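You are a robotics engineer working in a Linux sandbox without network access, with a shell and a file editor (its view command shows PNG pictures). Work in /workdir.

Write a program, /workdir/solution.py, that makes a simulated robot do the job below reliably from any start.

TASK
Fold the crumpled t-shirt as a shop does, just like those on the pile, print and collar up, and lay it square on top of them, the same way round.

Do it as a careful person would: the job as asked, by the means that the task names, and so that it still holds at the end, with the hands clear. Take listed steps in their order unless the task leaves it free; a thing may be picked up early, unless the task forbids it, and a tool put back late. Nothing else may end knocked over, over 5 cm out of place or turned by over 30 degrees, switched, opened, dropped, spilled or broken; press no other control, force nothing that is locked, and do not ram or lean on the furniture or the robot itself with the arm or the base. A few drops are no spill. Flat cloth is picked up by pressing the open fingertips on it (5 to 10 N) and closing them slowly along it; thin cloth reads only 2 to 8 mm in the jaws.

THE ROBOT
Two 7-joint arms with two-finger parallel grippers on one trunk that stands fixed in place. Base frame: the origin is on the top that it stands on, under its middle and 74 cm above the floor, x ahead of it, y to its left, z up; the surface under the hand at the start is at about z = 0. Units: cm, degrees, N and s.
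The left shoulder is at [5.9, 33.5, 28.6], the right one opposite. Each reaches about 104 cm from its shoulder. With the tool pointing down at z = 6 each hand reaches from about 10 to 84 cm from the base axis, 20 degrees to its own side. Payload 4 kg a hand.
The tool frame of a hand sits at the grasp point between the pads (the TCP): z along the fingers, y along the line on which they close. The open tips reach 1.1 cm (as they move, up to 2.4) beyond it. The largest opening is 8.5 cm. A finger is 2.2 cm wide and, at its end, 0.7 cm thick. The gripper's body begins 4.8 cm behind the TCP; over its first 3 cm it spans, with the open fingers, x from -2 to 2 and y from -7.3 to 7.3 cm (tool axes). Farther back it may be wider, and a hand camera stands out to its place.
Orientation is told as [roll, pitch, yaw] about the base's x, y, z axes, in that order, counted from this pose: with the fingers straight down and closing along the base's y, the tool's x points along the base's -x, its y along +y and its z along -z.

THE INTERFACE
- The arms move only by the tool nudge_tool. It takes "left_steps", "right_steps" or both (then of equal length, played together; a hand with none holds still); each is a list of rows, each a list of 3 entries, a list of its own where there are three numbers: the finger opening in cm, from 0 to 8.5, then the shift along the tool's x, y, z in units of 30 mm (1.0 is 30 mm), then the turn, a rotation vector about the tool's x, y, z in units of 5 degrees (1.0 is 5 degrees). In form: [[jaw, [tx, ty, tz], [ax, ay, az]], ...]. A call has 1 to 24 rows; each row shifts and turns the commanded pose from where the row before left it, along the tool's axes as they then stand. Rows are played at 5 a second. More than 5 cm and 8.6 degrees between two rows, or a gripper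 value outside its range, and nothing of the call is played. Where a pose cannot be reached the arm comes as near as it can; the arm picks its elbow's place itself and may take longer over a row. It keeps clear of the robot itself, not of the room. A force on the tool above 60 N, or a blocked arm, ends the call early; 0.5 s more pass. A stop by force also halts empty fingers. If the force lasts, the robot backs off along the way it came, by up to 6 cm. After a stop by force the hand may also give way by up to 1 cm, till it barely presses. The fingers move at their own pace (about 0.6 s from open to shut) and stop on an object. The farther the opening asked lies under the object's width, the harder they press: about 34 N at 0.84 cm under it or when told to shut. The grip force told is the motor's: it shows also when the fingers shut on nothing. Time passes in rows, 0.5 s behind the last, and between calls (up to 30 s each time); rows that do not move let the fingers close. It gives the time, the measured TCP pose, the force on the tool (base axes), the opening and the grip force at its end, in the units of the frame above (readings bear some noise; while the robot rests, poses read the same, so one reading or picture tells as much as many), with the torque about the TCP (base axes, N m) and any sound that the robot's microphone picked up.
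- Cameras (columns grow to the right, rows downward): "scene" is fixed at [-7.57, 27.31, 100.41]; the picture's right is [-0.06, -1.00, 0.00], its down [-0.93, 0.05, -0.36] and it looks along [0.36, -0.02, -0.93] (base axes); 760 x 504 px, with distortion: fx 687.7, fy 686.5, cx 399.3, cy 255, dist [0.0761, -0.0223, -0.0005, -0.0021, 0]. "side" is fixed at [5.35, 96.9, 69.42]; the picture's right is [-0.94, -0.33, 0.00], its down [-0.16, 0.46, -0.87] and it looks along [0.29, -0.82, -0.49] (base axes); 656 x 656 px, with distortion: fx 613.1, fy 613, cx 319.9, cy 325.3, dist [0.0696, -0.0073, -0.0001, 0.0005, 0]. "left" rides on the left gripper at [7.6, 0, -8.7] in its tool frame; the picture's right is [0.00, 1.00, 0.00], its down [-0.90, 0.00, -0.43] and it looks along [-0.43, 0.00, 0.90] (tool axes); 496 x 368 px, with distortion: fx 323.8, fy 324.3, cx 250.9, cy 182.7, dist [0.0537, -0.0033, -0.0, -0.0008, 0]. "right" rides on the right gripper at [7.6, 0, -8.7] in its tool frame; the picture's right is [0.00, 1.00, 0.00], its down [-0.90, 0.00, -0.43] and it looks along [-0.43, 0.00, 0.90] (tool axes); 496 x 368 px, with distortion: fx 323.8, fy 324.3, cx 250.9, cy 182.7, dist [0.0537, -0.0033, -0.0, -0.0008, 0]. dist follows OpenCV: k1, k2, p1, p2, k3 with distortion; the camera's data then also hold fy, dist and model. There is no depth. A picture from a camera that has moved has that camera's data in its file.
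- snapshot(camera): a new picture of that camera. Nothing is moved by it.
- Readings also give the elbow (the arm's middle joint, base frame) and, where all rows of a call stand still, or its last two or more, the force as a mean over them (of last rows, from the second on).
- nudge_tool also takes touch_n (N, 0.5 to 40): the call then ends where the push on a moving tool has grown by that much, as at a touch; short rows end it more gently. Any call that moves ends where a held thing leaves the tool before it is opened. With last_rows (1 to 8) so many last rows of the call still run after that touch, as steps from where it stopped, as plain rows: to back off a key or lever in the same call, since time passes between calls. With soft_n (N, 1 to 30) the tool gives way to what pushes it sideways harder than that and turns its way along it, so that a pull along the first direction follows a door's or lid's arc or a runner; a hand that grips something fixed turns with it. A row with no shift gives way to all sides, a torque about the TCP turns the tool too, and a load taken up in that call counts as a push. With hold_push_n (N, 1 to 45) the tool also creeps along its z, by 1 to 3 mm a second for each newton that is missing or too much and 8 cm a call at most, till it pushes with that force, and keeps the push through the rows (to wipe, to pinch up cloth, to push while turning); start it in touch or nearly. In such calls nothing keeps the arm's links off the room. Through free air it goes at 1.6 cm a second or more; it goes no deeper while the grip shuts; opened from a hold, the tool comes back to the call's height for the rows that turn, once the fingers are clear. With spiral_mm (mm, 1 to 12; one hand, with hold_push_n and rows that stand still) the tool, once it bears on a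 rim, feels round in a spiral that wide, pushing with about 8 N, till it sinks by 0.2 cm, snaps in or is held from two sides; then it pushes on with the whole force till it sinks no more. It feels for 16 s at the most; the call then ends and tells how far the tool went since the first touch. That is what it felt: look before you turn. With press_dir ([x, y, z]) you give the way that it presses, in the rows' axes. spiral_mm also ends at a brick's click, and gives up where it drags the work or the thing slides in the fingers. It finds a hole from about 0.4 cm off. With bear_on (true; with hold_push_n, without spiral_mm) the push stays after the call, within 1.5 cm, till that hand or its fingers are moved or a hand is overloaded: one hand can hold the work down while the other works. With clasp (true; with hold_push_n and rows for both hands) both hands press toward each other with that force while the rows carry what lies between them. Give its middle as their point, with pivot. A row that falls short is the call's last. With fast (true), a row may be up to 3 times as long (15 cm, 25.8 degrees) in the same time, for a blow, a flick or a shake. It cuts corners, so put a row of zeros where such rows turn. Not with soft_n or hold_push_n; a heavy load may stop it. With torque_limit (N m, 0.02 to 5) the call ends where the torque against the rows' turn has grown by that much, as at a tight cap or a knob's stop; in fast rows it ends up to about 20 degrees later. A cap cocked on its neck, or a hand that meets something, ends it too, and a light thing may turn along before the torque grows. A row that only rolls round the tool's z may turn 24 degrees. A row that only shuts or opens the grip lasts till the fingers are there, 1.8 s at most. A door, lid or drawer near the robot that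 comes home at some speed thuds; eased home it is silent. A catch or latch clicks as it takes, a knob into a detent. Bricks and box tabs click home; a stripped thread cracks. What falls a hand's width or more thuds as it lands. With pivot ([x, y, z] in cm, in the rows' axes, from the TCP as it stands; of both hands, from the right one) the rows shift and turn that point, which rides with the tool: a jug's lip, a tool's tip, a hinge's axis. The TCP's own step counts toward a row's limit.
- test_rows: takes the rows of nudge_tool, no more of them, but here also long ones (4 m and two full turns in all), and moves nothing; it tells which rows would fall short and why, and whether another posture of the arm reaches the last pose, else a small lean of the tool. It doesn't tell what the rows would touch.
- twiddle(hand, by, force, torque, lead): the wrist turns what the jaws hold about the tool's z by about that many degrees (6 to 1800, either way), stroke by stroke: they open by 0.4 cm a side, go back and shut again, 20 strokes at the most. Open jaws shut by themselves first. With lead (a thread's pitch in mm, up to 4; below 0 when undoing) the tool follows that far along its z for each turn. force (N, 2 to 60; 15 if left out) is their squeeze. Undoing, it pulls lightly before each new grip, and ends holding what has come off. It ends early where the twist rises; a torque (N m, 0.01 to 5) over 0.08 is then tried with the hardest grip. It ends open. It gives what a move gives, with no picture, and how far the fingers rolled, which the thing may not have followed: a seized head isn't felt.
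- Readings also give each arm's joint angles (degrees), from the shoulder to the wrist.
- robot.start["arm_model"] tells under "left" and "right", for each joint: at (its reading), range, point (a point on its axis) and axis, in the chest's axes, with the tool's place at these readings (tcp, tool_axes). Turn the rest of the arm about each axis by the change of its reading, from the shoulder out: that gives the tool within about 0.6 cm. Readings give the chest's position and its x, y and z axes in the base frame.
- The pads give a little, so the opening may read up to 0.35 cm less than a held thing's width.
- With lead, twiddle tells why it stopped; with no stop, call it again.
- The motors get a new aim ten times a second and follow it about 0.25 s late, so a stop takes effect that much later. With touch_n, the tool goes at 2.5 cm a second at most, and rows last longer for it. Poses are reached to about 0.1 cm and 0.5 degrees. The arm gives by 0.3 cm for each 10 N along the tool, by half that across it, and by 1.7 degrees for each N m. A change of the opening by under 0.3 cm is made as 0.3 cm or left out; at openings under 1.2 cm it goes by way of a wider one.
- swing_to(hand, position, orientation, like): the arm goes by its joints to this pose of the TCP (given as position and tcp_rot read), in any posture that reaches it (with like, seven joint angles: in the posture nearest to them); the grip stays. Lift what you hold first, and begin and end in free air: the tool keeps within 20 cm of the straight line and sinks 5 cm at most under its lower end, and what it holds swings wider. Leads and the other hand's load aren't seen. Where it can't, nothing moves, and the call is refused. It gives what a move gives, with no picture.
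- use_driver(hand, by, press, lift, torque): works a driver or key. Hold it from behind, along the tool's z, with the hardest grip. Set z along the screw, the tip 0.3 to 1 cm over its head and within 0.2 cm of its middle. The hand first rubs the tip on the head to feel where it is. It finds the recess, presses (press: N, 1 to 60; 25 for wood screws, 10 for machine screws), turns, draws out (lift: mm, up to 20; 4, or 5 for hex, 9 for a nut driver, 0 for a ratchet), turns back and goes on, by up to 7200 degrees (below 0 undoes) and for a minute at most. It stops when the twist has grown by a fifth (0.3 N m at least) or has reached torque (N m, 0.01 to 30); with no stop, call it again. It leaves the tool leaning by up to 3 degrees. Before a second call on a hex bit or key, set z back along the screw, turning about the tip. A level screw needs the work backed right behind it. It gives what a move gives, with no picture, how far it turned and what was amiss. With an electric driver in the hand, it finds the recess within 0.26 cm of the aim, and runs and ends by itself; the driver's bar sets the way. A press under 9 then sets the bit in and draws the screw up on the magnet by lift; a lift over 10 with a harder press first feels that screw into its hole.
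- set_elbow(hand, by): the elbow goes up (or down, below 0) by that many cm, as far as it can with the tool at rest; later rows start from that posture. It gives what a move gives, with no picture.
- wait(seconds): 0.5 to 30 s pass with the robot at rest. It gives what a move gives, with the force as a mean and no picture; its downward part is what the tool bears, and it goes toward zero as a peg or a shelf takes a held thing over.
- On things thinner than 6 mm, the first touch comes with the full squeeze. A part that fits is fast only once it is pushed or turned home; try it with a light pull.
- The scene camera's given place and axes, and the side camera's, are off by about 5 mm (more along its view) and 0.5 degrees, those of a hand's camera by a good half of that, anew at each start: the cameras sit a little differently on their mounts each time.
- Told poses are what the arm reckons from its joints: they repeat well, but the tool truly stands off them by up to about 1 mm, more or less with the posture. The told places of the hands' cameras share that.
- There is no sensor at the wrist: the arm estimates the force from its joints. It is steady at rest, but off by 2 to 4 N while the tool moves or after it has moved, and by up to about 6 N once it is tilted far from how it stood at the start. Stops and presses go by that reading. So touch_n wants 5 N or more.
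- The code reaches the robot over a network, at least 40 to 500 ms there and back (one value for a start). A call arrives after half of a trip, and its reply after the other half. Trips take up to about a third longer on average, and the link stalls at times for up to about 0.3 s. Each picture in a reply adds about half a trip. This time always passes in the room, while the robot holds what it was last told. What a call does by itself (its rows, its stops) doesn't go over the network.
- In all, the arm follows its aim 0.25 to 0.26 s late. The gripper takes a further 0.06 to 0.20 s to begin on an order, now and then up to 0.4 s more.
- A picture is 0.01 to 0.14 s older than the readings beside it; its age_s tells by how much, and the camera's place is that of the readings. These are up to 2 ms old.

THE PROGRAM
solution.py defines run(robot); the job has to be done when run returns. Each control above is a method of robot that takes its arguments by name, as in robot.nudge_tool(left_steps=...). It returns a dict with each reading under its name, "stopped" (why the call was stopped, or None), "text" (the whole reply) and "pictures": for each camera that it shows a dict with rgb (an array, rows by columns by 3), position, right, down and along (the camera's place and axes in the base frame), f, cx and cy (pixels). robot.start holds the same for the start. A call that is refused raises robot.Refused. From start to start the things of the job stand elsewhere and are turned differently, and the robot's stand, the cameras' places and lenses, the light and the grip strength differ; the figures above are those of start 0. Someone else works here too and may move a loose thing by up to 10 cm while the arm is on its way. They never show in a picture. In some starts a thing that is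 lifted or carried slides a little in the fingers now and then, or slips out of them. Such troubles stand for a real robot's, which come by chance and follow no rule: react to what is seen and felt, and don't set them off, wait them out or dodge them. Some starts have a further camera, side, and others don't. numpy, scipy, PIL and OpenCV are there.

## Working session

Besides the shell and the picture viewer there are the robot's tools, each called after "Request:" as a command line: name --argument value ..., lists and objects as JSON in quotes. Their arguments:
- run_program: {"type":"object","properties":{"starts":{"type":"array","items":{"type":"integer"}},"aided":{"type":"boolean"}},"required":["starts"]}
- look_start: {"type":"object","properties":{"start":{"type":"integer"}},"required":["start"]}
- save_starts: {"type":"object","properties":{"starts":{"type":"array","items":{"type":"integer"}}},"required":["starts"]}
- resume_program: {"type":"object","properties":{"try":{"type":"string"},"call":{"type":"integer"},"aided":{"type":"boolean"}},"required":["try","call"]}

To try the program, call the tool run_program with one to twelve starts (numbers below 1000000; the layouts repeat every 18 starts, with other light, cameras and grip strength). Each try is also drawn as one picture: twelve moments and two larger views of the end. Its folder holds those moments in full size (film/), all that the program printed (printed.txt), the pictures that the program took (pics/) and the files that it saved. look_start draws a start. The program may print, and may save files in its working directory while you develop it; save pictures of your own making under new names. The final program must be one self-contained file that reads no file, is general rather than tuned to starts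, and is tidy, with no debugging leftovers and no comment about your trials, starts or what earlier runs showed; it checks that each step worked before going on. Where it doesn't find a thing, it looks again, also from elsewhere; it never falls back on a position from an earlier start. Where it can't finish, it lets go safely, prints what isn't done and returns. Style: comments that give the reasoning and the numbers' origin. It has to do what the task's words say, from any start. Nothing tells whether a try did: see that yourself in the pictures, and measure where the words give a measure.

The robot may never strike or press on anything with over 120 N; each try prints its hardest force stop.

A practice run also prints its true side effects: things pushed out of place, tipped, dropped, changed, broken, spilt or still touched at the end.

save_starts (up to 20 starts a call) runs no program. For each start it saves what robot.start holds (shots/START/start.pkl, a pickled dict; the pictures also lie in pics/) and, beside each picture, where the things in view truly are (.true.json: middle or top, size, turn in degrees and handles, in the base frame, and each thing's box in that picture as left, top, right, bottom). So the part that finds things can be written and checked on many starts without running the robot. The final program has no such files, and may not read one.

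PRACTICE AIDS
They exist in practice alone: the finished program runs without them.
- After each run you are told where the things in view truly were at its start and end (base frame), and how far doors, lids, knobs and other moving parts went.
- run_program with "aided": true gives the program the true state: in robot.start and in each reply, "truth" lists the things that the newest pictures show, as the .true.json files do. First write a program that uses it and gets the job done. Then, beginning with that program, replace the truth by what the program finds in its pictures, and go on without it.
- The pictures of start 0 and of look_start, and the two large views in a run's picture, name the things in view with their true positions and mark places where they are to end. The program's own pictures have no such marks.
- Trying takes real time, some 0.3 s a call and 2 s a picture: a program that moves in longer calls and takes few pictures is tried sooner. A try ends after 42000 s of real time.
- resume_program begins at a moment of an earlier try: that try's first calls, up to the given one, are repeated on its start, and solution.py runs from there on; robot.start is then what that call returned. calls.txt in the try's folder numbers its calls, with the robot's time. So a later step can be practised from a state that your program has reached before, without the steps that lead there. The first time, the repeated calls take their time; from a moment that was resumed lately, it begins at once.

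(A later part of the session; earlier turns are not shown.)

```bash
cd /workdir && cat dev/c_plan.py dev/d_arms.py
```

```text
# ---------------------------------------------------------------- planning the arms

TIP = 2.3  # the nearly shut fingertips reach this far beyond the TCP; paths are told for that point
SELF_GAP = 1.5  # kept between the robot's own parts, beyond the balls that cover them
APPROACH = 11  # the height from which the fingertips go straight down
LEAN_STEP = 9
LEANS = np.array([(x, y) for x in range(-63, 64, LEAN_STEP) for y in range(-63, 64, LEAN_STEP)
                  if np.hypot(x, y) < 68], float)
LEAN_CHANGE = np.linalg.norm(LEANS[:, None] - LEANS, axis=-1)
FIXED_PARTS = {h: np.vstack([MAST, column_balls(OTHER[h])]) for h in HANDS}


def leaned(yaw, lean):
    """Tool axes at this yaw, with the hand's body leaning from upright by the level vector `lean` (degrees)."""
    lean = np.asarray(lean, float)
    axis = np.stack([-lean[..., 1], lean[..., 0], 0 * lean[..., 0]], -1)
    tilt = Rotation.from_rotvec(axis.reshape(-1, 3), degrees=True).as_matrix().reshape(lean.shape[:-1] + (3, 3))
    return tilt @ tool(yaw)


def joints_for(hand, tip, R):
    return inverse(hand, tip - TIP * R[..., 2], R)


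def slack(room, hand, q, other=None):
    """The least room (cm) that postures q leave to anything; 4 degrees to a joint's end count as 1 cm."""
    lost = np.isnan(q).any(-1)
    q = np.nan_to_num(q)
    balls = arm_balls(hand, q)
    gaps = [room.clearance(balls), gap_between(balls, FIXED_PARTS[hand]) - SELF_GAP,
            gap_between(balls[..., -len(HAND_BALLS):, :], column_balls(hand)) - SELF_GAP,
            (JOINT_LIMIT - (8, 5, 0, 3, 70, 5, 14) - abs(q)).min(-1) / 4,
            (q[..., 3] - 26) / 5, (q[..., 5] - 14) / 4]  # a straight elbow or wrist is singular
    if other is not None:
        gaps.append(gap_between(balls, other) - SELF_GAP)
    return np.where(lost, -20, np.min(gaps, 0))


class Way:
    """How a pinched point is to be carried: the fingertips' points, and how far the cloth has turned at each.
    The jaws close along the bearing `closing`, give or take `play`, and may then twist the cloth by `give`;
    `wish` are the leans that suit the cloth best."""

    def __init__(self, tips, turns, closing, play=30, wish=0., give=35, tilt=0.):
        self.tips, self.closing, self.play, self.give = np.asarray(tips, float), closing, play, give
        self.turns, self.tilt = np.broadcast_to(np.asarray(turns, float), len(self.tips)), tilt
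        self.wish = np.broadcast_to(wish, (len(self.tips), 2))

    def holds(self, room, hand):
        """The ways for this hand to pinch, best first: (cost, yaws, lean). Both fingertips must meet the
        table together, so the hand may lean only about the line on which they close."""
        off, side, pitch = np.array(list(itertools.product(np.linspace(-self.play, self.play, 1 + 2 * (self.play // 15)),
                                                           (90, -90), range(-48, 49, 8)))).T
        yaw = self.closing + side + off
        lean = heading(yaw).T * pitch[:, None] + self.tilt
        R = leaned(yaw, lean)
        room_left = np.minimum(*(slack(room, hand, joints_for(hand, self.tips[0] + z * UP, R)) for z in (0, APPROACH)))
        # The last joint is at mid range with the camera outward; it must not run into its end on the way.
        azimuth = np.unwrap(bearing((self.tips - SHOULDER[hand]).T), period=360)
        wound = wrap(yaw - azimuth[0] - 180)[:, None] + self.turns - azimuth + azimuth[0]
        twist = np.clip(np.clip(wound, -140, 140) - wound, -self.give, self.give) * np.minimum(np.arange(len(azimuth)) / 3, 1)
        wound = abs(wound + twist).max(1)
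        cost = (((lean - self.wish[0]) ** 2).sum(1) / 600 + (off / 40) ** 2 + np.maximum(1.5 - room_left, 0) ** 2
                + (np.maximum(wound - 120, 0) / 30) ** 2 + (abs(twist).max(1) / 30) ** 2)
        return [(cost[i], yaw[i] + self.turns + twist[i], lean[i])
                for i in np.argsort(cost) if room_left[i] > 0 and wound[i] < 160]


class Track:
    """A way with a hand on it: the tool's yaw and lean at each point."""

    def __init__(self, hand, way, yaws, lean):
        self.hand, self.tips, self.wish, self.yaws = hand, way.tips.copy(), way.wish, yaws
        self.leans = np.tile(lean, (len(self.tips), 1))

    def axes(self):
        return leaned(self.yaws, self.leans)

    def joints(self):
        return joints_for(self.hand, self.tips, self.axes())

    def balls(self):
        return arm_balls(self.hand, np.nan_to_num(self.joints()))

    def poses(self):
        return [(tip - TIP * R[:, 2], R) for tip, R in zip(self.tips, self.axes())]

    def choose_leans(self, room, other):
        """Lean as little as reach and clearance allow: a shortest path over a grid of leans."""
        R = leaned(self.yaws[:, None], np.broadcast_to(LEANS, (len(self.tips),) + LEANS.shape))
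        room_left = slack(room, self.hand, joints_for(self.hand, self.tips[:, None], R), other[:, None])
        cost = ((LEANS - self.wish[:, None]) ** 2).sum(-1) / 900 + 3 * np.maximum(1.2 - room_left, 0) ** 2 + 30 * (room_left < 0)
        change = np.where(LEAN_CHANGE < 2.3 * LEAN_STEP, (LEAN_CHANGE / 14) ** 2, 1e4)
        total, back = (np.linalg.norm(LEANS - self.leans[0], axis=-1) / 8) ** 2 + cost[1], []
        for row in cost[2:]:
            ways = total[:, None] + change
            back.append(ways.argmin(0))
            total = ways.min(0) + row
        nodes = [int(total.argmin())]
        for step in back[::-1]:
            nodes.append(step[nodes[-1]])
        self.leans[1:] = LEANS[nodes[::-1]]


class Carry:
    """Tracks that are played together, with the resting posture of a hand that has none."""

    def __init__(self, room, tracks):
        self.room, self.tracks, self.hands, self.rest = room, tracks, [t.hand for t in tracks], {}
        for t in tracks:
            t.choose_leans(room, np.full((len(t.tips), 1, 4), (0, 0, -99, 1)))
        if len(tracks) == 1:
            idle, t = OTHER[tracks[0].hand], tracks[0]
            cloth = np.array([[x, y, z, 8] for x, y, top in t.tips for z in (0, top / 2)])
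            self.rest[idle] = parking(room, idle, np.vstack([t.balls()[::2, 5::2].reshape(-1, 4), cloth]))
        for t in (tracks + tracks[::-1][1:]):
            if self.least_slack() > 1.2:
                break
            t.choose_leans(room, self.beside(t))
        self.slack = min(self.least_slack(), self.choose_approach())
        self.strain = sum(((t.leans - t.wish)[[0, -1]] ** 2).sum() / 600 + ((t.leans - t.wish) ** 2).sum(1).mean() / 900
                          for t in tracks) + max(1.2 - self.slack, 0) ** 2

    def beside(self, track):
        other = OTHER[track.hand]
        if other in self.rest:
            return np.tile(arm_balls(other, self.rest[other]), (len(track.tips), 1, 1))
        return next(t.balls() for t in self.tracks if t.hand == other)

    def least_slack(self):
        # A jump of a wrist joint means that it would have to turn through its end.
        return min(-20 if abs(np.diff(t.joints(), axis=0)).max() > 100 else
                   slack(self.room, t.hand, t.joints(), self.beside(t)).min() for t in self.tracks)

    def choose_approach(self):
        """The postures from which the hands go down to pinch: two hands start a little apart, so that the
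        second can swing in beside the first. Returns the room that they leave."""
        middle, options = np.mean([t.tips[0] for t in self.tracks], 0), []
        for spread in (0, 2, 4):
            q = {t.hand: joints_for(t.hand, t.tips[0] + APPROACH * UP + spread * unit(t.tips[0] - middle), t.axes()[0])
                 for t in self.tracks} | self.rest
            balls = {h: arm_balls(h, np.nan_to_num(q[h])) for h in HANDS}
            room_left = min(slack(self.room, h, q[h], balls[OTHER[h]]) for h in self.hands)
            options.append((min(room_left, 1) + min(gap_between(*balls.values()), 7) / 10 - spread / 100, room_left, q))
        _, room_left, self.approach = max(options, key=lambda o: o[0])
        return room_left

    def paths(self, first, end=None):
        return {t.hand: t.poses()[first:end] for t in self.tracks}


def plan_carry(room, ways, orders=None, tries=3):
    """The best Carry along these ways (one or two), or None."""
    options = []
    for hands in orders or itertools.permutations(HANDS, len(ways)):
        holds = [way.holds(room, hand)[:18] for hand, way in zip(hands, ways)]
        if not all(holds):
            continue
        apart = np.full([len(some) for some in holds], 9.)
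        for height in (0, APPROACH) if len(ways) > 1 else ():
            spread = unit(ways[0].tips[0] - ways[1].tips[0]) * 2 * (height > 0)
            first, second = (np.array([arm_balls(hand, np.nan_to_num(joints_for(
                hand, way.tips[0] + height * UP + sign * spread, leaned(yaws[0], lean)))) for _, yaws, lean in some])
                for hand, way, some, sign in zip(hands, ways, holds, (1, -1)))
            apart = np.minimum(apart, gap_between(first[:, None], second) - SELF_GAP)
        for pick in np.argwhere(apart > 0):
            chosen = [some[i] for some, i in zip(holds, pick)]
            options.append((sum(c[0] for c in chosen) + max(1.5 - apart[tuple(pick)], 0) ** 2, hands, chosen))
    best, tried = None, []
    for cost, hands, chosen in sorted(options, key=lambda o: o[0]):
        yaws = np.array([c[1][0] for c in chosen])
        if any(hands == h and abs(wrap(yaws - y)).max() < 40 for h, y in tried):
            continue
        tried.append((hands, yaws))
        carry = Carry(room, [Track(h, way, *hold[1:]) for h, way, hold in zip(hands, ways, chosen)])
        carry.strain += cost / 3
        if carry.slack > 0 and (best is None or carry.strain < best.strain):
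            best = carry
        if len(tried) >= tries or (best and best.strain < 2):
            break
    return best


def route(room, hand, start, goal, other):
    """Joint waypoints from start to goal, clear of everything and above the cloth; None if there are none."""
    ends = np.array([start, goal], float)
    least = min(0.5, slack(room, hand, ends, other).min() - 0.3)
    floor = min(11, (arm_balls(hand, ends)[..., 2] - arm_balls(hand, ends)[..., 3]).min() - 1)

    def free(a, b):
        q = np.linspace(a, b, 3 + int(abs(b - a)[:4].max() / 4 + abs(b - a)[4:].max() / 15))
        balls = arm_balls(hand, q)
        return slack(room, hand, q, other).min() >= least and (balls[..., 2] - balls[..., 3]).min() >= floor

    # Detours lead through postures with the arm drawn in or raised. The shortest way is tried,
    # and a blocked piece of it struck off, till one is free.
    vias = np.array([[b, lean, 0, bend, 0, wrist, ends[:, 6].mean()] for b in range(-160, 161, 20) for lean, bend, wrist in
                     ((-12, 100, 92), (-25, 125, 80), (-8, 78, 108), (10, 95, 75), (-30, 100, 108), (5, 125, 50), (-38, 135, 75))])
    nodes = np.vstack([ends, vias[slack(room, hand, vias, other) > 0.5]])
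    apart = abs(nodes[:, None] - nodes) @ (1, 1, .5, .7, .2, .3, .1)
    length, tested = apart + 25, set()
    length[2:, 2:][apart[2:, 2:] > 110] = np.inf
    for _ in range(150):
        before = dijkstra(length, indices=1, return_predecessors=True)[1]
        if before[0] < 0:
            break
        way = [0]
        while way[-1] != 1:
            way.append(before[way[-1]])
        for a, b in zip(way, way[1:]):
            if (a, b) not in tested and not free(nodes[a], nodes[b]):
                length[a, b] = length[b, a] = np.inf
                break
            tested.add((a, b))
        else:
            return list(nodes[way[1:]])
    return None


def drawn_in(room, hand, start=None):
    """The postures in which an arm can wait; with `start`, those that the wall does not cut off from there."""
    q = np.array([[b, lean, 0, bend, 0, 180 - lean - bend, 0] for b in range(-130, 131, 10)
                  for lean, bend in ((-10, 100), (-20, 122))], float)
    if start is None:
        return q
    reached = [p for p in q[slack(room, hand, q) > 0.5] if route(room, hand, start, p, None)]
    return np.array(reached) if reached else q


def parking(room, hand, away_from):
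    """The drawn-in posture that keeps the arm farthest from these balls."""
    q = room.waiting[hand]
    apart = gap_between(arm_balls(hand, q)[:, 5:], away_from)
    score = np.minimum(apart, 28) - 10 * np.maximum(1.5 - slack(room, hand, q), 0) - abs(q[:, 0]) / 40
    return q[score.argmax()]


# ---------------------------------------------------------------- moving the arms

class Arms:
    """The robot's calls in base-frame terms."""

    def __init__(self, robot, room):
        self.robot, self.room, self.state = robot, room, robot.start
        self.jaw = {h: 8.5 for h in HANDS}

    def pose(self, hand):
        roll, pitch, yaw = self.state[hand + '_tcp_rot']
        return np.array(self.state[hand + '_position'], float), tool(yaw, pitch, roll)

    def tip(self, hand):
        p, R = self.pose(hand)
        return p + TIP * R[:, 2]

    def joints(self, hand):
        return np.array(self.state[hand + '_joint angles'], float)

    def balls(self, hand):
        return arm_balls(hand, self.joints(hand))

    def gap(self, hand):
        return self.state[hand + '_finger_gap']

    def mark(self, name, cam):
        return dict(cam, rgb=balanced(cam['rgb']), hidden=hidden_by_robot(cam, name, {h: self.joints(h) for h in HANDS}))

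    def picture(self, name):
        return self.mark(name, self.robot.snapshot(camera=name)['pictures'][name])

    def _send(self, rows, **options):
        self.state = self.robot.nudge_tool(**{h + '_steps': r for h, r in rows.items()}, **options)

    def play(self, paths, stride=4.8, **options):
        """Run the hands through lists of poses; True if they arrived. A row that falls short ends its call,
        so the rest is sent again from there, without the pose that was out of reach."""
        goals = list(zip(*paths.values()))
        while goals:
            here = {h: self.pose(h) for h in paths}
            rows, leg_of_row = {h: [] for h in paths}, []
            for leg, goal in enumerate(goals):
                steps = {h: (p - here[h][0], turn_between(here[h][1], R)) for h, (p, R) in zip(paths, goal)}
                n = max(1 + int(max(np.linalg.norm(d) / stride, np.linalg.norm(w) / 8.3)) for d, w in steps.values())
                for (h, (d, w)), pose in zip(steps.items(), goal):
                    for i in range(n):
                        R = here[h][1] @ Rotation.from_rotvec(w * i / n, degrees=True).as_matrix()
                        rows[h].append([float(self.jaw[h]), (R.T @ d / n / 3).tolist(), (w / n / 5).tolist()])
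                    here[h] = pose
                leg_of_row += [leg] * n
            self._send({h: r[:24] for h, r in rows.items()}, **options)
            if self.state['stopped']:
                return False
            short = re.search(r'as far as the arm can: row (\d+)', self.state['text'])
            goals = goals[leg_of_row[int(short[1]) - 1] + 1:] if short else goals[(leg_of_row + [len(goals)])[min(24, len(leg_of_row))]:]
        return all(np.linalg.norm(self.pose(h)[0] - path[-1][0]) < 2 for h, path in paths.items())

    def must_play(self, paths, **options):
        """Like play, but only the cloth's slipping out may end the move early."""
        if not self.play(paths, **options) and 'left the tool' not in (self.state['stopped'] or ''):
            raise Trouble('an arm did not get along its way: %s' % (self.state['stopped'] or 'out of reach'))

    def work_jaws(self, openings, **options):
        self._send({h: [[float(w), [0, 0, 0], [0, 0, 0]] for w in ws] for h, ws in openings.items()}, **options)
        self.jaw.update({h: ws[-1] for h, ws in openings.items()})

    def _swing(self, hand, goal):
        """By the joints, in pieces whose bow stays well within the 20 cm that swing_to allows."""
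        start = self.joints(hand)
        pieces = 1 + int(abs(goal - start)[0] * 0.011)
        for q in np.linspace(start, goal, pieces + 1)[1:]:
            _, wrist, R = forward(hand, q)
            p = wrist + WRIST_TO_TCP * R[:, 2]
            try:
                self.state = self.robot.swing_to(hand=hand, position=p.tolist(), orientation=told_angles(R).tolist(),
                                                 like=q.tolist())
            except self.robot.Refused:
                _, wrists, axes = forward(hand, np.linspace(self.joints(hand), q, 12)[1:])
                self.play({hand: list(zip(wrists + WRIST_TO_TCP * axes[..., 2], axes))})
            if np.linalg.norm(self.pose(hand)[0] - p) > 2:
                raise Trouble('the %s arm did not get to where it was sent' % hand)

    def find_ways(self, goals, making_way=True):
        """Moves [(hand, waypoints)] that bring the arms to these postures, one making way if need be."""
        orders = [[(h, goals[h]) for h in order] for order in itertools.permutations(goals)]
        for h in HANDS if making_way else ():
            passing = np.vstack([arm_balls(OTHER[h], q) for q in
                                 np.linspace(self.joints(OTHER[h]), goals.get(OTHER[h], self.joints(OTHER[h])), 4)])
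            orders.append([(h, parking(self.room, h, passing))] + [(k, goals[k]) for k in (OTHER[h], h) if k in goals])
        for order in orders:
            now, moves = {h: self.joints(h) for h in HANDS}, []
            for hand, goal in order:
                way = route(self.room, hand, now[hand], goal, arm_balls(OTHER[hand], now[OTHER[hand]]))
                if way is None or slack(self.room, hand, goal, arm_balls(OTHER[hand], now[OTHER[hand]])) < -0.5:
                    break
                moves.append((hand, way))
                now[hand] = goal
            else:
                return moves
        return None

    def travel(self, goals):
        moves = self.find_ways(goals)
        if moves is None:
            raise Trouble('no free way for the arms')
        for hand, way in moves:
            for q in way:
                if abs(q - self.joints(hand)).max() > 3:
                    self._swing(hand, q)
```

```bash
cd /workdir && cat dev/e_eyes.py dev/f_find.py
```

```text
# ---------------------------------------------------------------- looking

def balanced(rgb):
    """The picture with the table, its largest bright and colourless part, made a neutral 180."""
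    px = rgb[::4, ::4].reshape(-1, 3).astype(np.float32)
    plain = px[np.ptp(px, axis=1) < 0.27 * px.max(1)]
    if len(plain) < 300:
        return rgb.astype(np.float32)
    light = plain.sum(1)
    return rgb * (180 / np.maximum(np.median(plain[light >= np.median(light)], 0), 1)).astype(np.float32)


def in_view(lens, eye, R, points, balls):
    """Which points a hand's camera at `eye` would see past its open fingers and the robot's links."""
    h, w = lens['rgb'].shape[:2]
    u, v = project(dict(lens, position=eye, right=R[:, 1], down=R @ (-.902, 0, -.431), along=R @ (-.431, 0, .902)),
                   points).T
    framed = (u > 6) & (u < w - 6) & (v > 6) & (v < h - 6) & ((v < 0.6 * h) | (abs(u - w / 2) < 0.2 * w))
    rays, centres = points - eye, balls[:, :3] - eye
    t = np.clip(rays @ centres.T / (rays ** 2).sum(1)[:, None], 0, 1)
    return framed & (np.linalg.norm(t[..., None] * rays[:, None] - centres, axis=-1) > balls[:, 3] + 1).all(1)


def look_at(arms, points, heights=(50, 57, 64), avoid=()):
    """A hand's picture of these points from as nearly above as may be, and away from the places in `avoid`."""
    room, centre = arms.room, (points.min(0) + points.max(0)) / 2
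    eyes = np.array([centre + (x, y, z) for x in range(-24, 25, 8) for y in range(-24, 25, 8) for z in heights])
    eyes, yaws = np.repeat(eyes, 12, 0), np.tile(np.arange(0, 360, 30), len(eyes))
    off = eyes - centre
    slant = np.degrees(np.arctan2(np.hypot(*off[:, :2].T), off[:, 2]))
    # The points are put 8 degrees above the middle of the picture, whose lower corners the fingers cover.
    R = leaned(0, unit(off[:, :2]) * slant[:, None]) @ TOOL_DOWN @ tool(yaws, LENS_PITCH - 8)
    cost = (slant / 20) ** 2 + off[:, 2] / 40
    for place in avoid:
        cost += np.maximum(18 - np.linalg.norm((eyes - place)[:, :2], axis=1), 0)
    sight = np.array([[*(centre + (0, 0, z)), np.ptp(points[:, :2], axis=0).max() / 2.5] for z in (0, 25, 50)])
    options = []
    for hand in HANDS:
        other, lens = OTHER[hand], arms.robot.start['pictures'][hand]
        q = inverse(hand, eyes - R @ LENS, R)
        for rest, effort in ((arms.joints(other), 0), (parking(room, other, np.vstack([sight, column_balls(hand)])), .3)):
            beside = arm_balls(other, rest)
            able = np.flatnonzero(slack(room, hand, q, beside) > 1)
            for i in able[np.argsort(cost[able])[:150]]:
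                balls = np.vstack([beside, MAST, *map(column_balls, HANDS), arm_balls(hand, q[i])[:-len(HAND_BALLS)]])
                missed = 1 - in_view(lens, eyes[i], R[i], points, balls).mean()
                way = abs(q[i] - arms.joints(hand)).max() / 400
                options.append((20 * missed + cost[i] + effort + way, hand, {other: rest, hand: q[i]}))
    for _, hand, goals in sorted(options, key=lambda o: o[0])[:25]:
        if arms.find_ways(goals) is not None:
            arms.travel(goals)
            if arms.jaw[hand] < 8.5:
                arms.work_jaws({hand: [8.5]})
            cam = arms.picture(hand)
            room.add(cam)
            return cam
    raise Trouble('no place to look from')


def patch(centre, radius, z=0.):
    """Points that fill a level disc."""
    return np.array([at(centre + radius * r * heading(a), z) for r in (0.5, 1) for a in range(0, 360, 20)])


# ---------------------------------------------------------------- finding the pile and the shirt

DISC_RADIUS = 4.68  # of the print's blue disc, measured on the pile's shirts
RING = 3.5 * heading(np.arange(0, 360, 20)).T


def blue_pixels(rgb):
    r, g, b = np.moveaxis(cv2.GaussianBlur(np.asarray(rgb, np.float32), (0, 0), 1.0), -1, 0)
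    return (b - g > 0.13 * b + 2) & (g - r > 0.2 * g) & (b > 45)


def read_prints(cam, centre, half, z):
    """Every whole print, taken to lie on the level z: (middle of its disc, bearing of the collar, radius)."""
    chart = Chart(centre, half, 5)
    rgb, free, blue, cloth = chart.warp(cam, z, cam['rgb'], ~cam['hidden'], blue_pixels(cam['rgb']), cloth_pixels(cam['rgb']))
    xy, found = chart.cells(), []
    blobs, count = ndimage.label(shrink(grow(blue * free > 0.5, 5), 5))
    for i in 1 + np.flatnonzero(np.bincount(blobs.ravel())[1:] > 20 * chart.scale ** 2):
        hull = cv2.convexHull(xy[blobs == i].astype(np.float32))
        moments, reach = cv2.moments(hull), cv2.minEnclosingCircle(hull)[1]
        middle, radius = np.array([moments['m10'], moments['m01']]) / moments['m00'], np.sqrt(moments['m00'] / np.pi)
        if not (3.5 < reach < 6.2 and radius > 0.85 * reach):
            continue
        # The text is a bar paler than the cloth, just beyond the disc on the side away from the collar.
        red = rgb[..., 0] / np.maximum(rgb[..., 1], 1)
        pale = np.clip((red - np.median(red[cloth > 0.5])) / 0.3, 0, 1) * (free > 0.5)
        bar = np.array([(x, y) for x in np.arange(-5, 5.1, 0.5) for y in (-0.4, 0, 0.4)])

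        def contrast(a, d):
            rows = [chart.read(pale, middle + (bar - (0, d + e)) @ turn2(a - 90).T).mean() for e in (0, -1.3, 1.4)]
            return rows[0] - max(rows[1:]), a, d

        _, a, d = max(contrast(a, d) for a in range(0, 360, 5) for d in radius * np.arange(1.2, 1.6, 0.1))
        strength, a, d = max(contrast(a + b, d + e) for b in range(-6, 7) for e in (-0.3, 0, 0.3))
        if strength > 0.3:
            found.append((middle, a + 2, reach))  # the letters' weight slants the bar by 2 degrees
    return found


class Pile(Frame):
    """The top shirt of the pile, from its middle."""
    size = np.array([18.9, 22.9])
    DISC_AT = -2.25  # where a folded shirt's print lies along its length

    def __init__(self, disc_middle, collar, top):
        self.centre, self.top = disc_middle - self.DISC_AT * heading(collar), top
        super().__init__(self.centre, collar)

    def box(self, margin):
        return self.world(np.array([(-1, -1), (1, -1), (1, 1), (-1, 1)]) * (self.size / 2 + margin))

    def covers(self, cam):
        """The pixels of a picture that the pile may fill; its lower shirts stand out by up to a centimetre."""
        outline = project(cam, [at(xy, z) for xy in self.box(0.9) for z in (0, self.top - 1)])
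        mask = np.zeros(cam['hidden'].shape, np.uint8)
        if outline.min() > -5e3:
            cv2.fillConvexPoly(mask, cv2.convexHull(outline.astype(np.int32)), 1)
        return mask > 0


def piles_in(cam, centre, half):
    """The prints that lie well above the table, in the middle of a cloth rectangle of a folded shirt's size."""
    found, cloth = [], ndimage.binary_fill_holes(cloth_pixels(cam['rgb']))
    for middle, collar, radius in read_prints(cam, centre, half, 6):
        # A print that looks larger than it is lies nearer to the camera.
        eye, nearer = cam['position'], DISC_RADIUS / radius
        top = eye[2] - (eye[2] - 6) * nearer
        level = (top + 6) / 2 if eye[2] < 55 else 6
        pile = Pile(eye[:2] + (middle - eye[:2]) * (eye[2] - level) / (eye[2] - 6), collar, level)
        ring = np.vstack([np.linspace(a, b, 8) for a, b in zip(pile.box(-2.8), np.roll(pile.box(-2.8), 1, 0))])
        u, v = project(cam, np.c_[ring, np.full(len(ring), level)]).T
        seen = ndimage.map_coordinates((~cam['hidden']).astype(float), [v, u], order=0) > 0
        if seen.mean() > 0.6 and ndimage.map_coordinates(cloth.astype(float), [v, u], order=0)[seen].mean() > 0.7:
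            found.append(pile)
    return found


class Sighting:
    """The shirt as seen from above, put together from one or more pictures."""

    def __init__(self, room, cams, near, z=0.5):
        self.chart = chart = Chart(near, 62, 4)
        self.known, cloth, self.blue = np.zeros((3, chart.n, chart.n), bool)
        self.rgb = np.zeros((chart.n, chart.n, 3), np.float32)
        on_table = grow(chart.fill(room.corners), 10 * chart.scale)
        for cam in cams:
            pile = room.pile.covers(cam)
            teal = cloth_pixels(cam['rgb']) & ~pile
            free = ~cam['hidden'] | teal  # nothing on the robot is teal
            rgb, free, teal, blue = chart.warp(cam, z, cam['rgb'], free, teal, blue_pixels(cam['rgb']) & teal)
            new = (free > 0.99) & ~self.known
            self.rgb[new], cloth[new], self.blue[new] = rgb[new], teal[new] > 0.5, blue[new] > 0.5
            self.known |= new
        # White and orange of the print are holes in the teal; a gap in the cloth that shows the table is larger.
        parts, count = ndimage.label(grow(shrink(cloth & on_table, 2), 2))
        sizes = np.bincount(parts.ravel(), minlength=2)[1:] / chart.scale ** 2
        self.mask = ndimage.binary_fill_holes(grow(parts == 1 + sizes.argmax(), 2) & cloth) if sizes.max() > 100 else parts < 0
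        self.blue &= shrink(self.mask, 2)
        self.area = self.mask.sum() / chart.scale ** 2
        self.points = chart.cells()[self.mask]
        self.cut_off = chart.cells()[grow(self.mask, 2) & ~self.known]
        if self.area:
            self.centre = self.points.mean(0)
            contours = cv2.findContours(self.mask.astype(np.uint8), cv2.RETR_EXTERNAL, cv2.CHAIN_APPROX_NONE)[0]
            self.outline = chart.world(max(contours, key=len)[:, 0])
            prints = [p for cam in cams for p in read_prints(cam, self.centre, 30, z) if chart.read(self.blue, p[0][None] + RING).mean() > 0.5]
            self.print = prints[0] if prints else None

    def inside(self, xy, margin):
        """The nearest point that lies this far inside the outline."""
        core = self.chart.cells()[shrink(self.mask, margin * self.chart.scale)]
        return core[np.linalg.norm(core - xy, axis=1).argmin()]

    def tip_near(self, xy, radius=5.):
        """The outline's sharpest point within this radius, and the direction from it into the cloth."""
        apart = np.linalg.norm(self.outline - xy, axis=1)
        nearby = self.outline[apart <= max(radius, apart.min())]
        inside = np.linalg.norm(self.points[::3] - nearby[:, None], axis=-1) < 5
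        best = inside.sum(1).argmin()
        return nearby[best], unit(self.points[::3][inside[best]].mean(0) - nearby[best])


def note_pile(room, cam):
    """Someone may have moved the pile: take it from any picture that shows it well."""
    found = [p for p in piles_in(cam, room.pile.centre, 26) if np.linalg.norm(p.centre - room.pile.centre) < 14]
    if found:
        room.pile = min(found, key=lambda p: np.linalg.norm(p.centre - room.pile.centre))
    return bool(found)


def survey(arms):
    """Finds the table and the pile; returns where the shirt is."""
    room, pictures = arms.room, arms.robot.start['pictures']
    cams = [arms.mark(name, pictures[name]) for name in ('scene', 'side', 'left', 'right') if name in pictures]
    for cam in cams:
        room.add(cam)
        room.fit()
    chart, visited = room.chart, []
    cells = chart.cells()
    for _ in range(9):
        piles = [p for cam in cams[::-1] for p in piles_in(cam, room.corners.mean(0), 80)]
        room.pile = piles[0] if piles else None
        on_table = grow(chart.fill(room.corners), 4)
        seen, cloth = np.zeros((2, chart.n, chart.n))
        for cam in cams:
            free = ~cam['hidden'] & ~(room.pile.covers(cam) if room.pile else False)
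            free, teal = chart.warp(cam, 2, free, cloth_pixels(cam['rgb']) & free)
            seen, cloth = seen + free, cloth + teal
        parts, count = ndimage.label(shrink(on_table & (cloth > 0.5 * seen + 0.1), 1))
        blobs = sorted((cells[parts == i + 1] for i in range(count)), key=len, reverse=True)
        blobs = [b.mean(0) for b in blobs if len(b) > 25]
        if room.pile and blobs:
            return blobs[0]
        # Something is missing: look at any cloth not yet seen from above, then at the largest unseen part of the table.
        unseen = ndimage.uniform_filter((grow(on_table, 8) & (seen < 0.5)) + 0.01 * on_table, 31) * shrink(on_table, 10)
        for place in visited:
            unseen[np.linalg.norm(cells - place, axis=-1) < 18] = 0
        places = [b for b in blobs if all(np.linalg.norm(b - v) > 12 for v in visited)]
        visited.append(places[0] if places else cells.reshape(-1, 2)[unseen.argmax()])
        cams.append(look_at(arms, patch(visited[-1], 24)))
        room.fit()
    raise Trouble('the %s was not found' % ('shirt' if room.pile else 'pile'))


def see_shirt(arms, points, z=0.5, heights=(52, 60, 68)):
    """Looks at the shirt from above, again and from elsewhere till all of it has been seen."""
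    room, cams, near = arms.room, [], points.mean(0)[:2]
    for attempt in range(4):
        cams.append(look_at(arms, points, heights, avoid=[c['position'] for c in cams]))
        room.fit()
        note_pile(room, cams[-1])
        shirt = Sighting(room, cams, near, z)
        if shirt.area and len(shirt.cut_off) < 24:
            return shirt
        if shirt.area:
            points = np.vstack([patch(xy, 7) for xy in shirt.cut_off[::1 + len(shirt.cut_off) // 5]] + [patch(shirt.centre, 8)])
        else:
            points = patch(near + 18 * heading(120 * attempt), 25)
    if shirt.area:
        return shirt
    raise Trouble('the shirt was not found')


# The right half of the flat shirt, measured from above: x across, y toward the collar, 0 at the neck's middle.
HALF = np.array([(0, 0), (3.5, 0.2), (5.2, 1.0), (13.5, -2.8), (24.2, -10), (19, -18), (15.8, -16.6), (15.8, -41.2)])
PATTERN = np.vstack([HALF, HALF[:0:-1] * (-1, 1)])
HALF_WIDTH, LENGTH, DISC = 15.8, 41.2, np.array([0, -12.2])


class Fit(Frame):
    """The pattern laid over a sighting so that as much of their outlines agree as can. Folds only take cloth
    away from the pattern, so outline that falls inside it costs nothing and outline outside it does."""
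    sheet = Chart((0, -20), 60, 4)
    inside = sheet.fill(PATTERN)
    distance = (ndimage.distance_transform_edt(~inside) - ndimage.distance_transform_edt(inside)) / sheet.scale

    def __init__(self, shirt):
        """A print that shows whole holds the pattern, to within about 1 cm and 5 degrees."""
        self.shirt, edge = shirt, shirt.outline[::3]

        def agreement(pose):
            return self.merit(self.sheet.read(self.distance, (edge - pose[:2]) @ turn2(pose[2])), 0.9).mean()

        def loss(pose):
            if not shirt.print:
                return -agreement(pose)
            off = pose[:2] + turn2(pose[2]) @ DISC - shirt.print[0]
            return -agreement(pose) + 0.1 * (off @ off + (wrap(pose[2] + 90 - shirt.print[1]) / 8) ** 2)

        starts = self.guesses(edge) if not shirt.print else \
            [np.r_[shirt.print[0] - DISC[1] * heading(shirt.print[1]), shirt.print[1] - 90 + a] for a in (-5, 0, 5)]
        best = min((minimize(loss, p, method='Nelder-Mead',
                             options=dict(initial_simplex=p + np.eye(4, 3) * (1, 1, 3), xatol=.05, fatol=2e-4))
                    for p in starts), key=lambda r: r.fun)
        self.agreement = agreement(best.x)
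        self.place(best.x[:2], best.x[2] + 90)

    def place(self, neck, collar):
        super().__init__(neck, collar)
        self.outline = self.local(self.shirt.outline)

    def square_up(self, sides):
        """Turns the frame about the print till the folds on these sides run along it. Returns how far out each
        fold lies, from the shoulder to the hem."""
        ys = np.arange(-6, -37, -3.)
        for _ in range(3):
            folds = {s: np.array([self.side_at(s, y) for y in ys]) for s in sides}
            collar = self.collar - np.degrees(np.mean([np.polyfit(ys, s * folds[s], 1)[0] for s in sides]))
            self.place(self.shirt.print[0] - DISC[1] * heading(collar), collar)
        return folds

    def guesses(self, edge):
        grid, trials = Chart(self.shirt.centre, 50, 1), []
        drawn = np.zeros((grid.n, grid.n), np.float32)
        np.add.at(drawn, tuple(np.clip(np.round(grid.pixel(edge)), 0, grid.n - 1).astype(int).T[::-1]), 1)
        wide, offsets = self.merit(self.distance, 1.4), Chart((0, 0), 68, 1).cells()
        for angle in range(0, 360, 6):
            scores = cv2.matchTemplate(self.sheet.read(wide, offsets @ turn2(angle) + (0, -20)), drawn, cv2.TM_CCORR)
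            row, column = np.unravel_index(scores.argmax(), scores.shape)
            middle = self.shirt.centre - (np.array([column, row]) - (len(scores) - 1) / 2)
            trials.append((scores.max(), *(middle + 20 * heading(angle + 90)), angle))
        return [np.array(t[1:]) for t in sorted(trials, reverse=True)[:5]]

    @staticmethod
    def merit(distance, width):
        return np.exp(-(distance / width) ** 2 / 2) - 0.35 * np.clip(distance - 1, 0, 5)

    def shown(self, *corners, within=1.5):
        """The part of this run of the pattern's outline that the sighting's outline follows."""
        points = self.world(np.vstack([np.linspace(a, b, 2 + int(np.linalg.norm(np.subtract(a, b)))) for a, b in zip(corners, corners[1:])]))
        return (np.linalg.norm(points[:, None] - self.shirt.outline, axis=-1).min(1) < within).mean()
```

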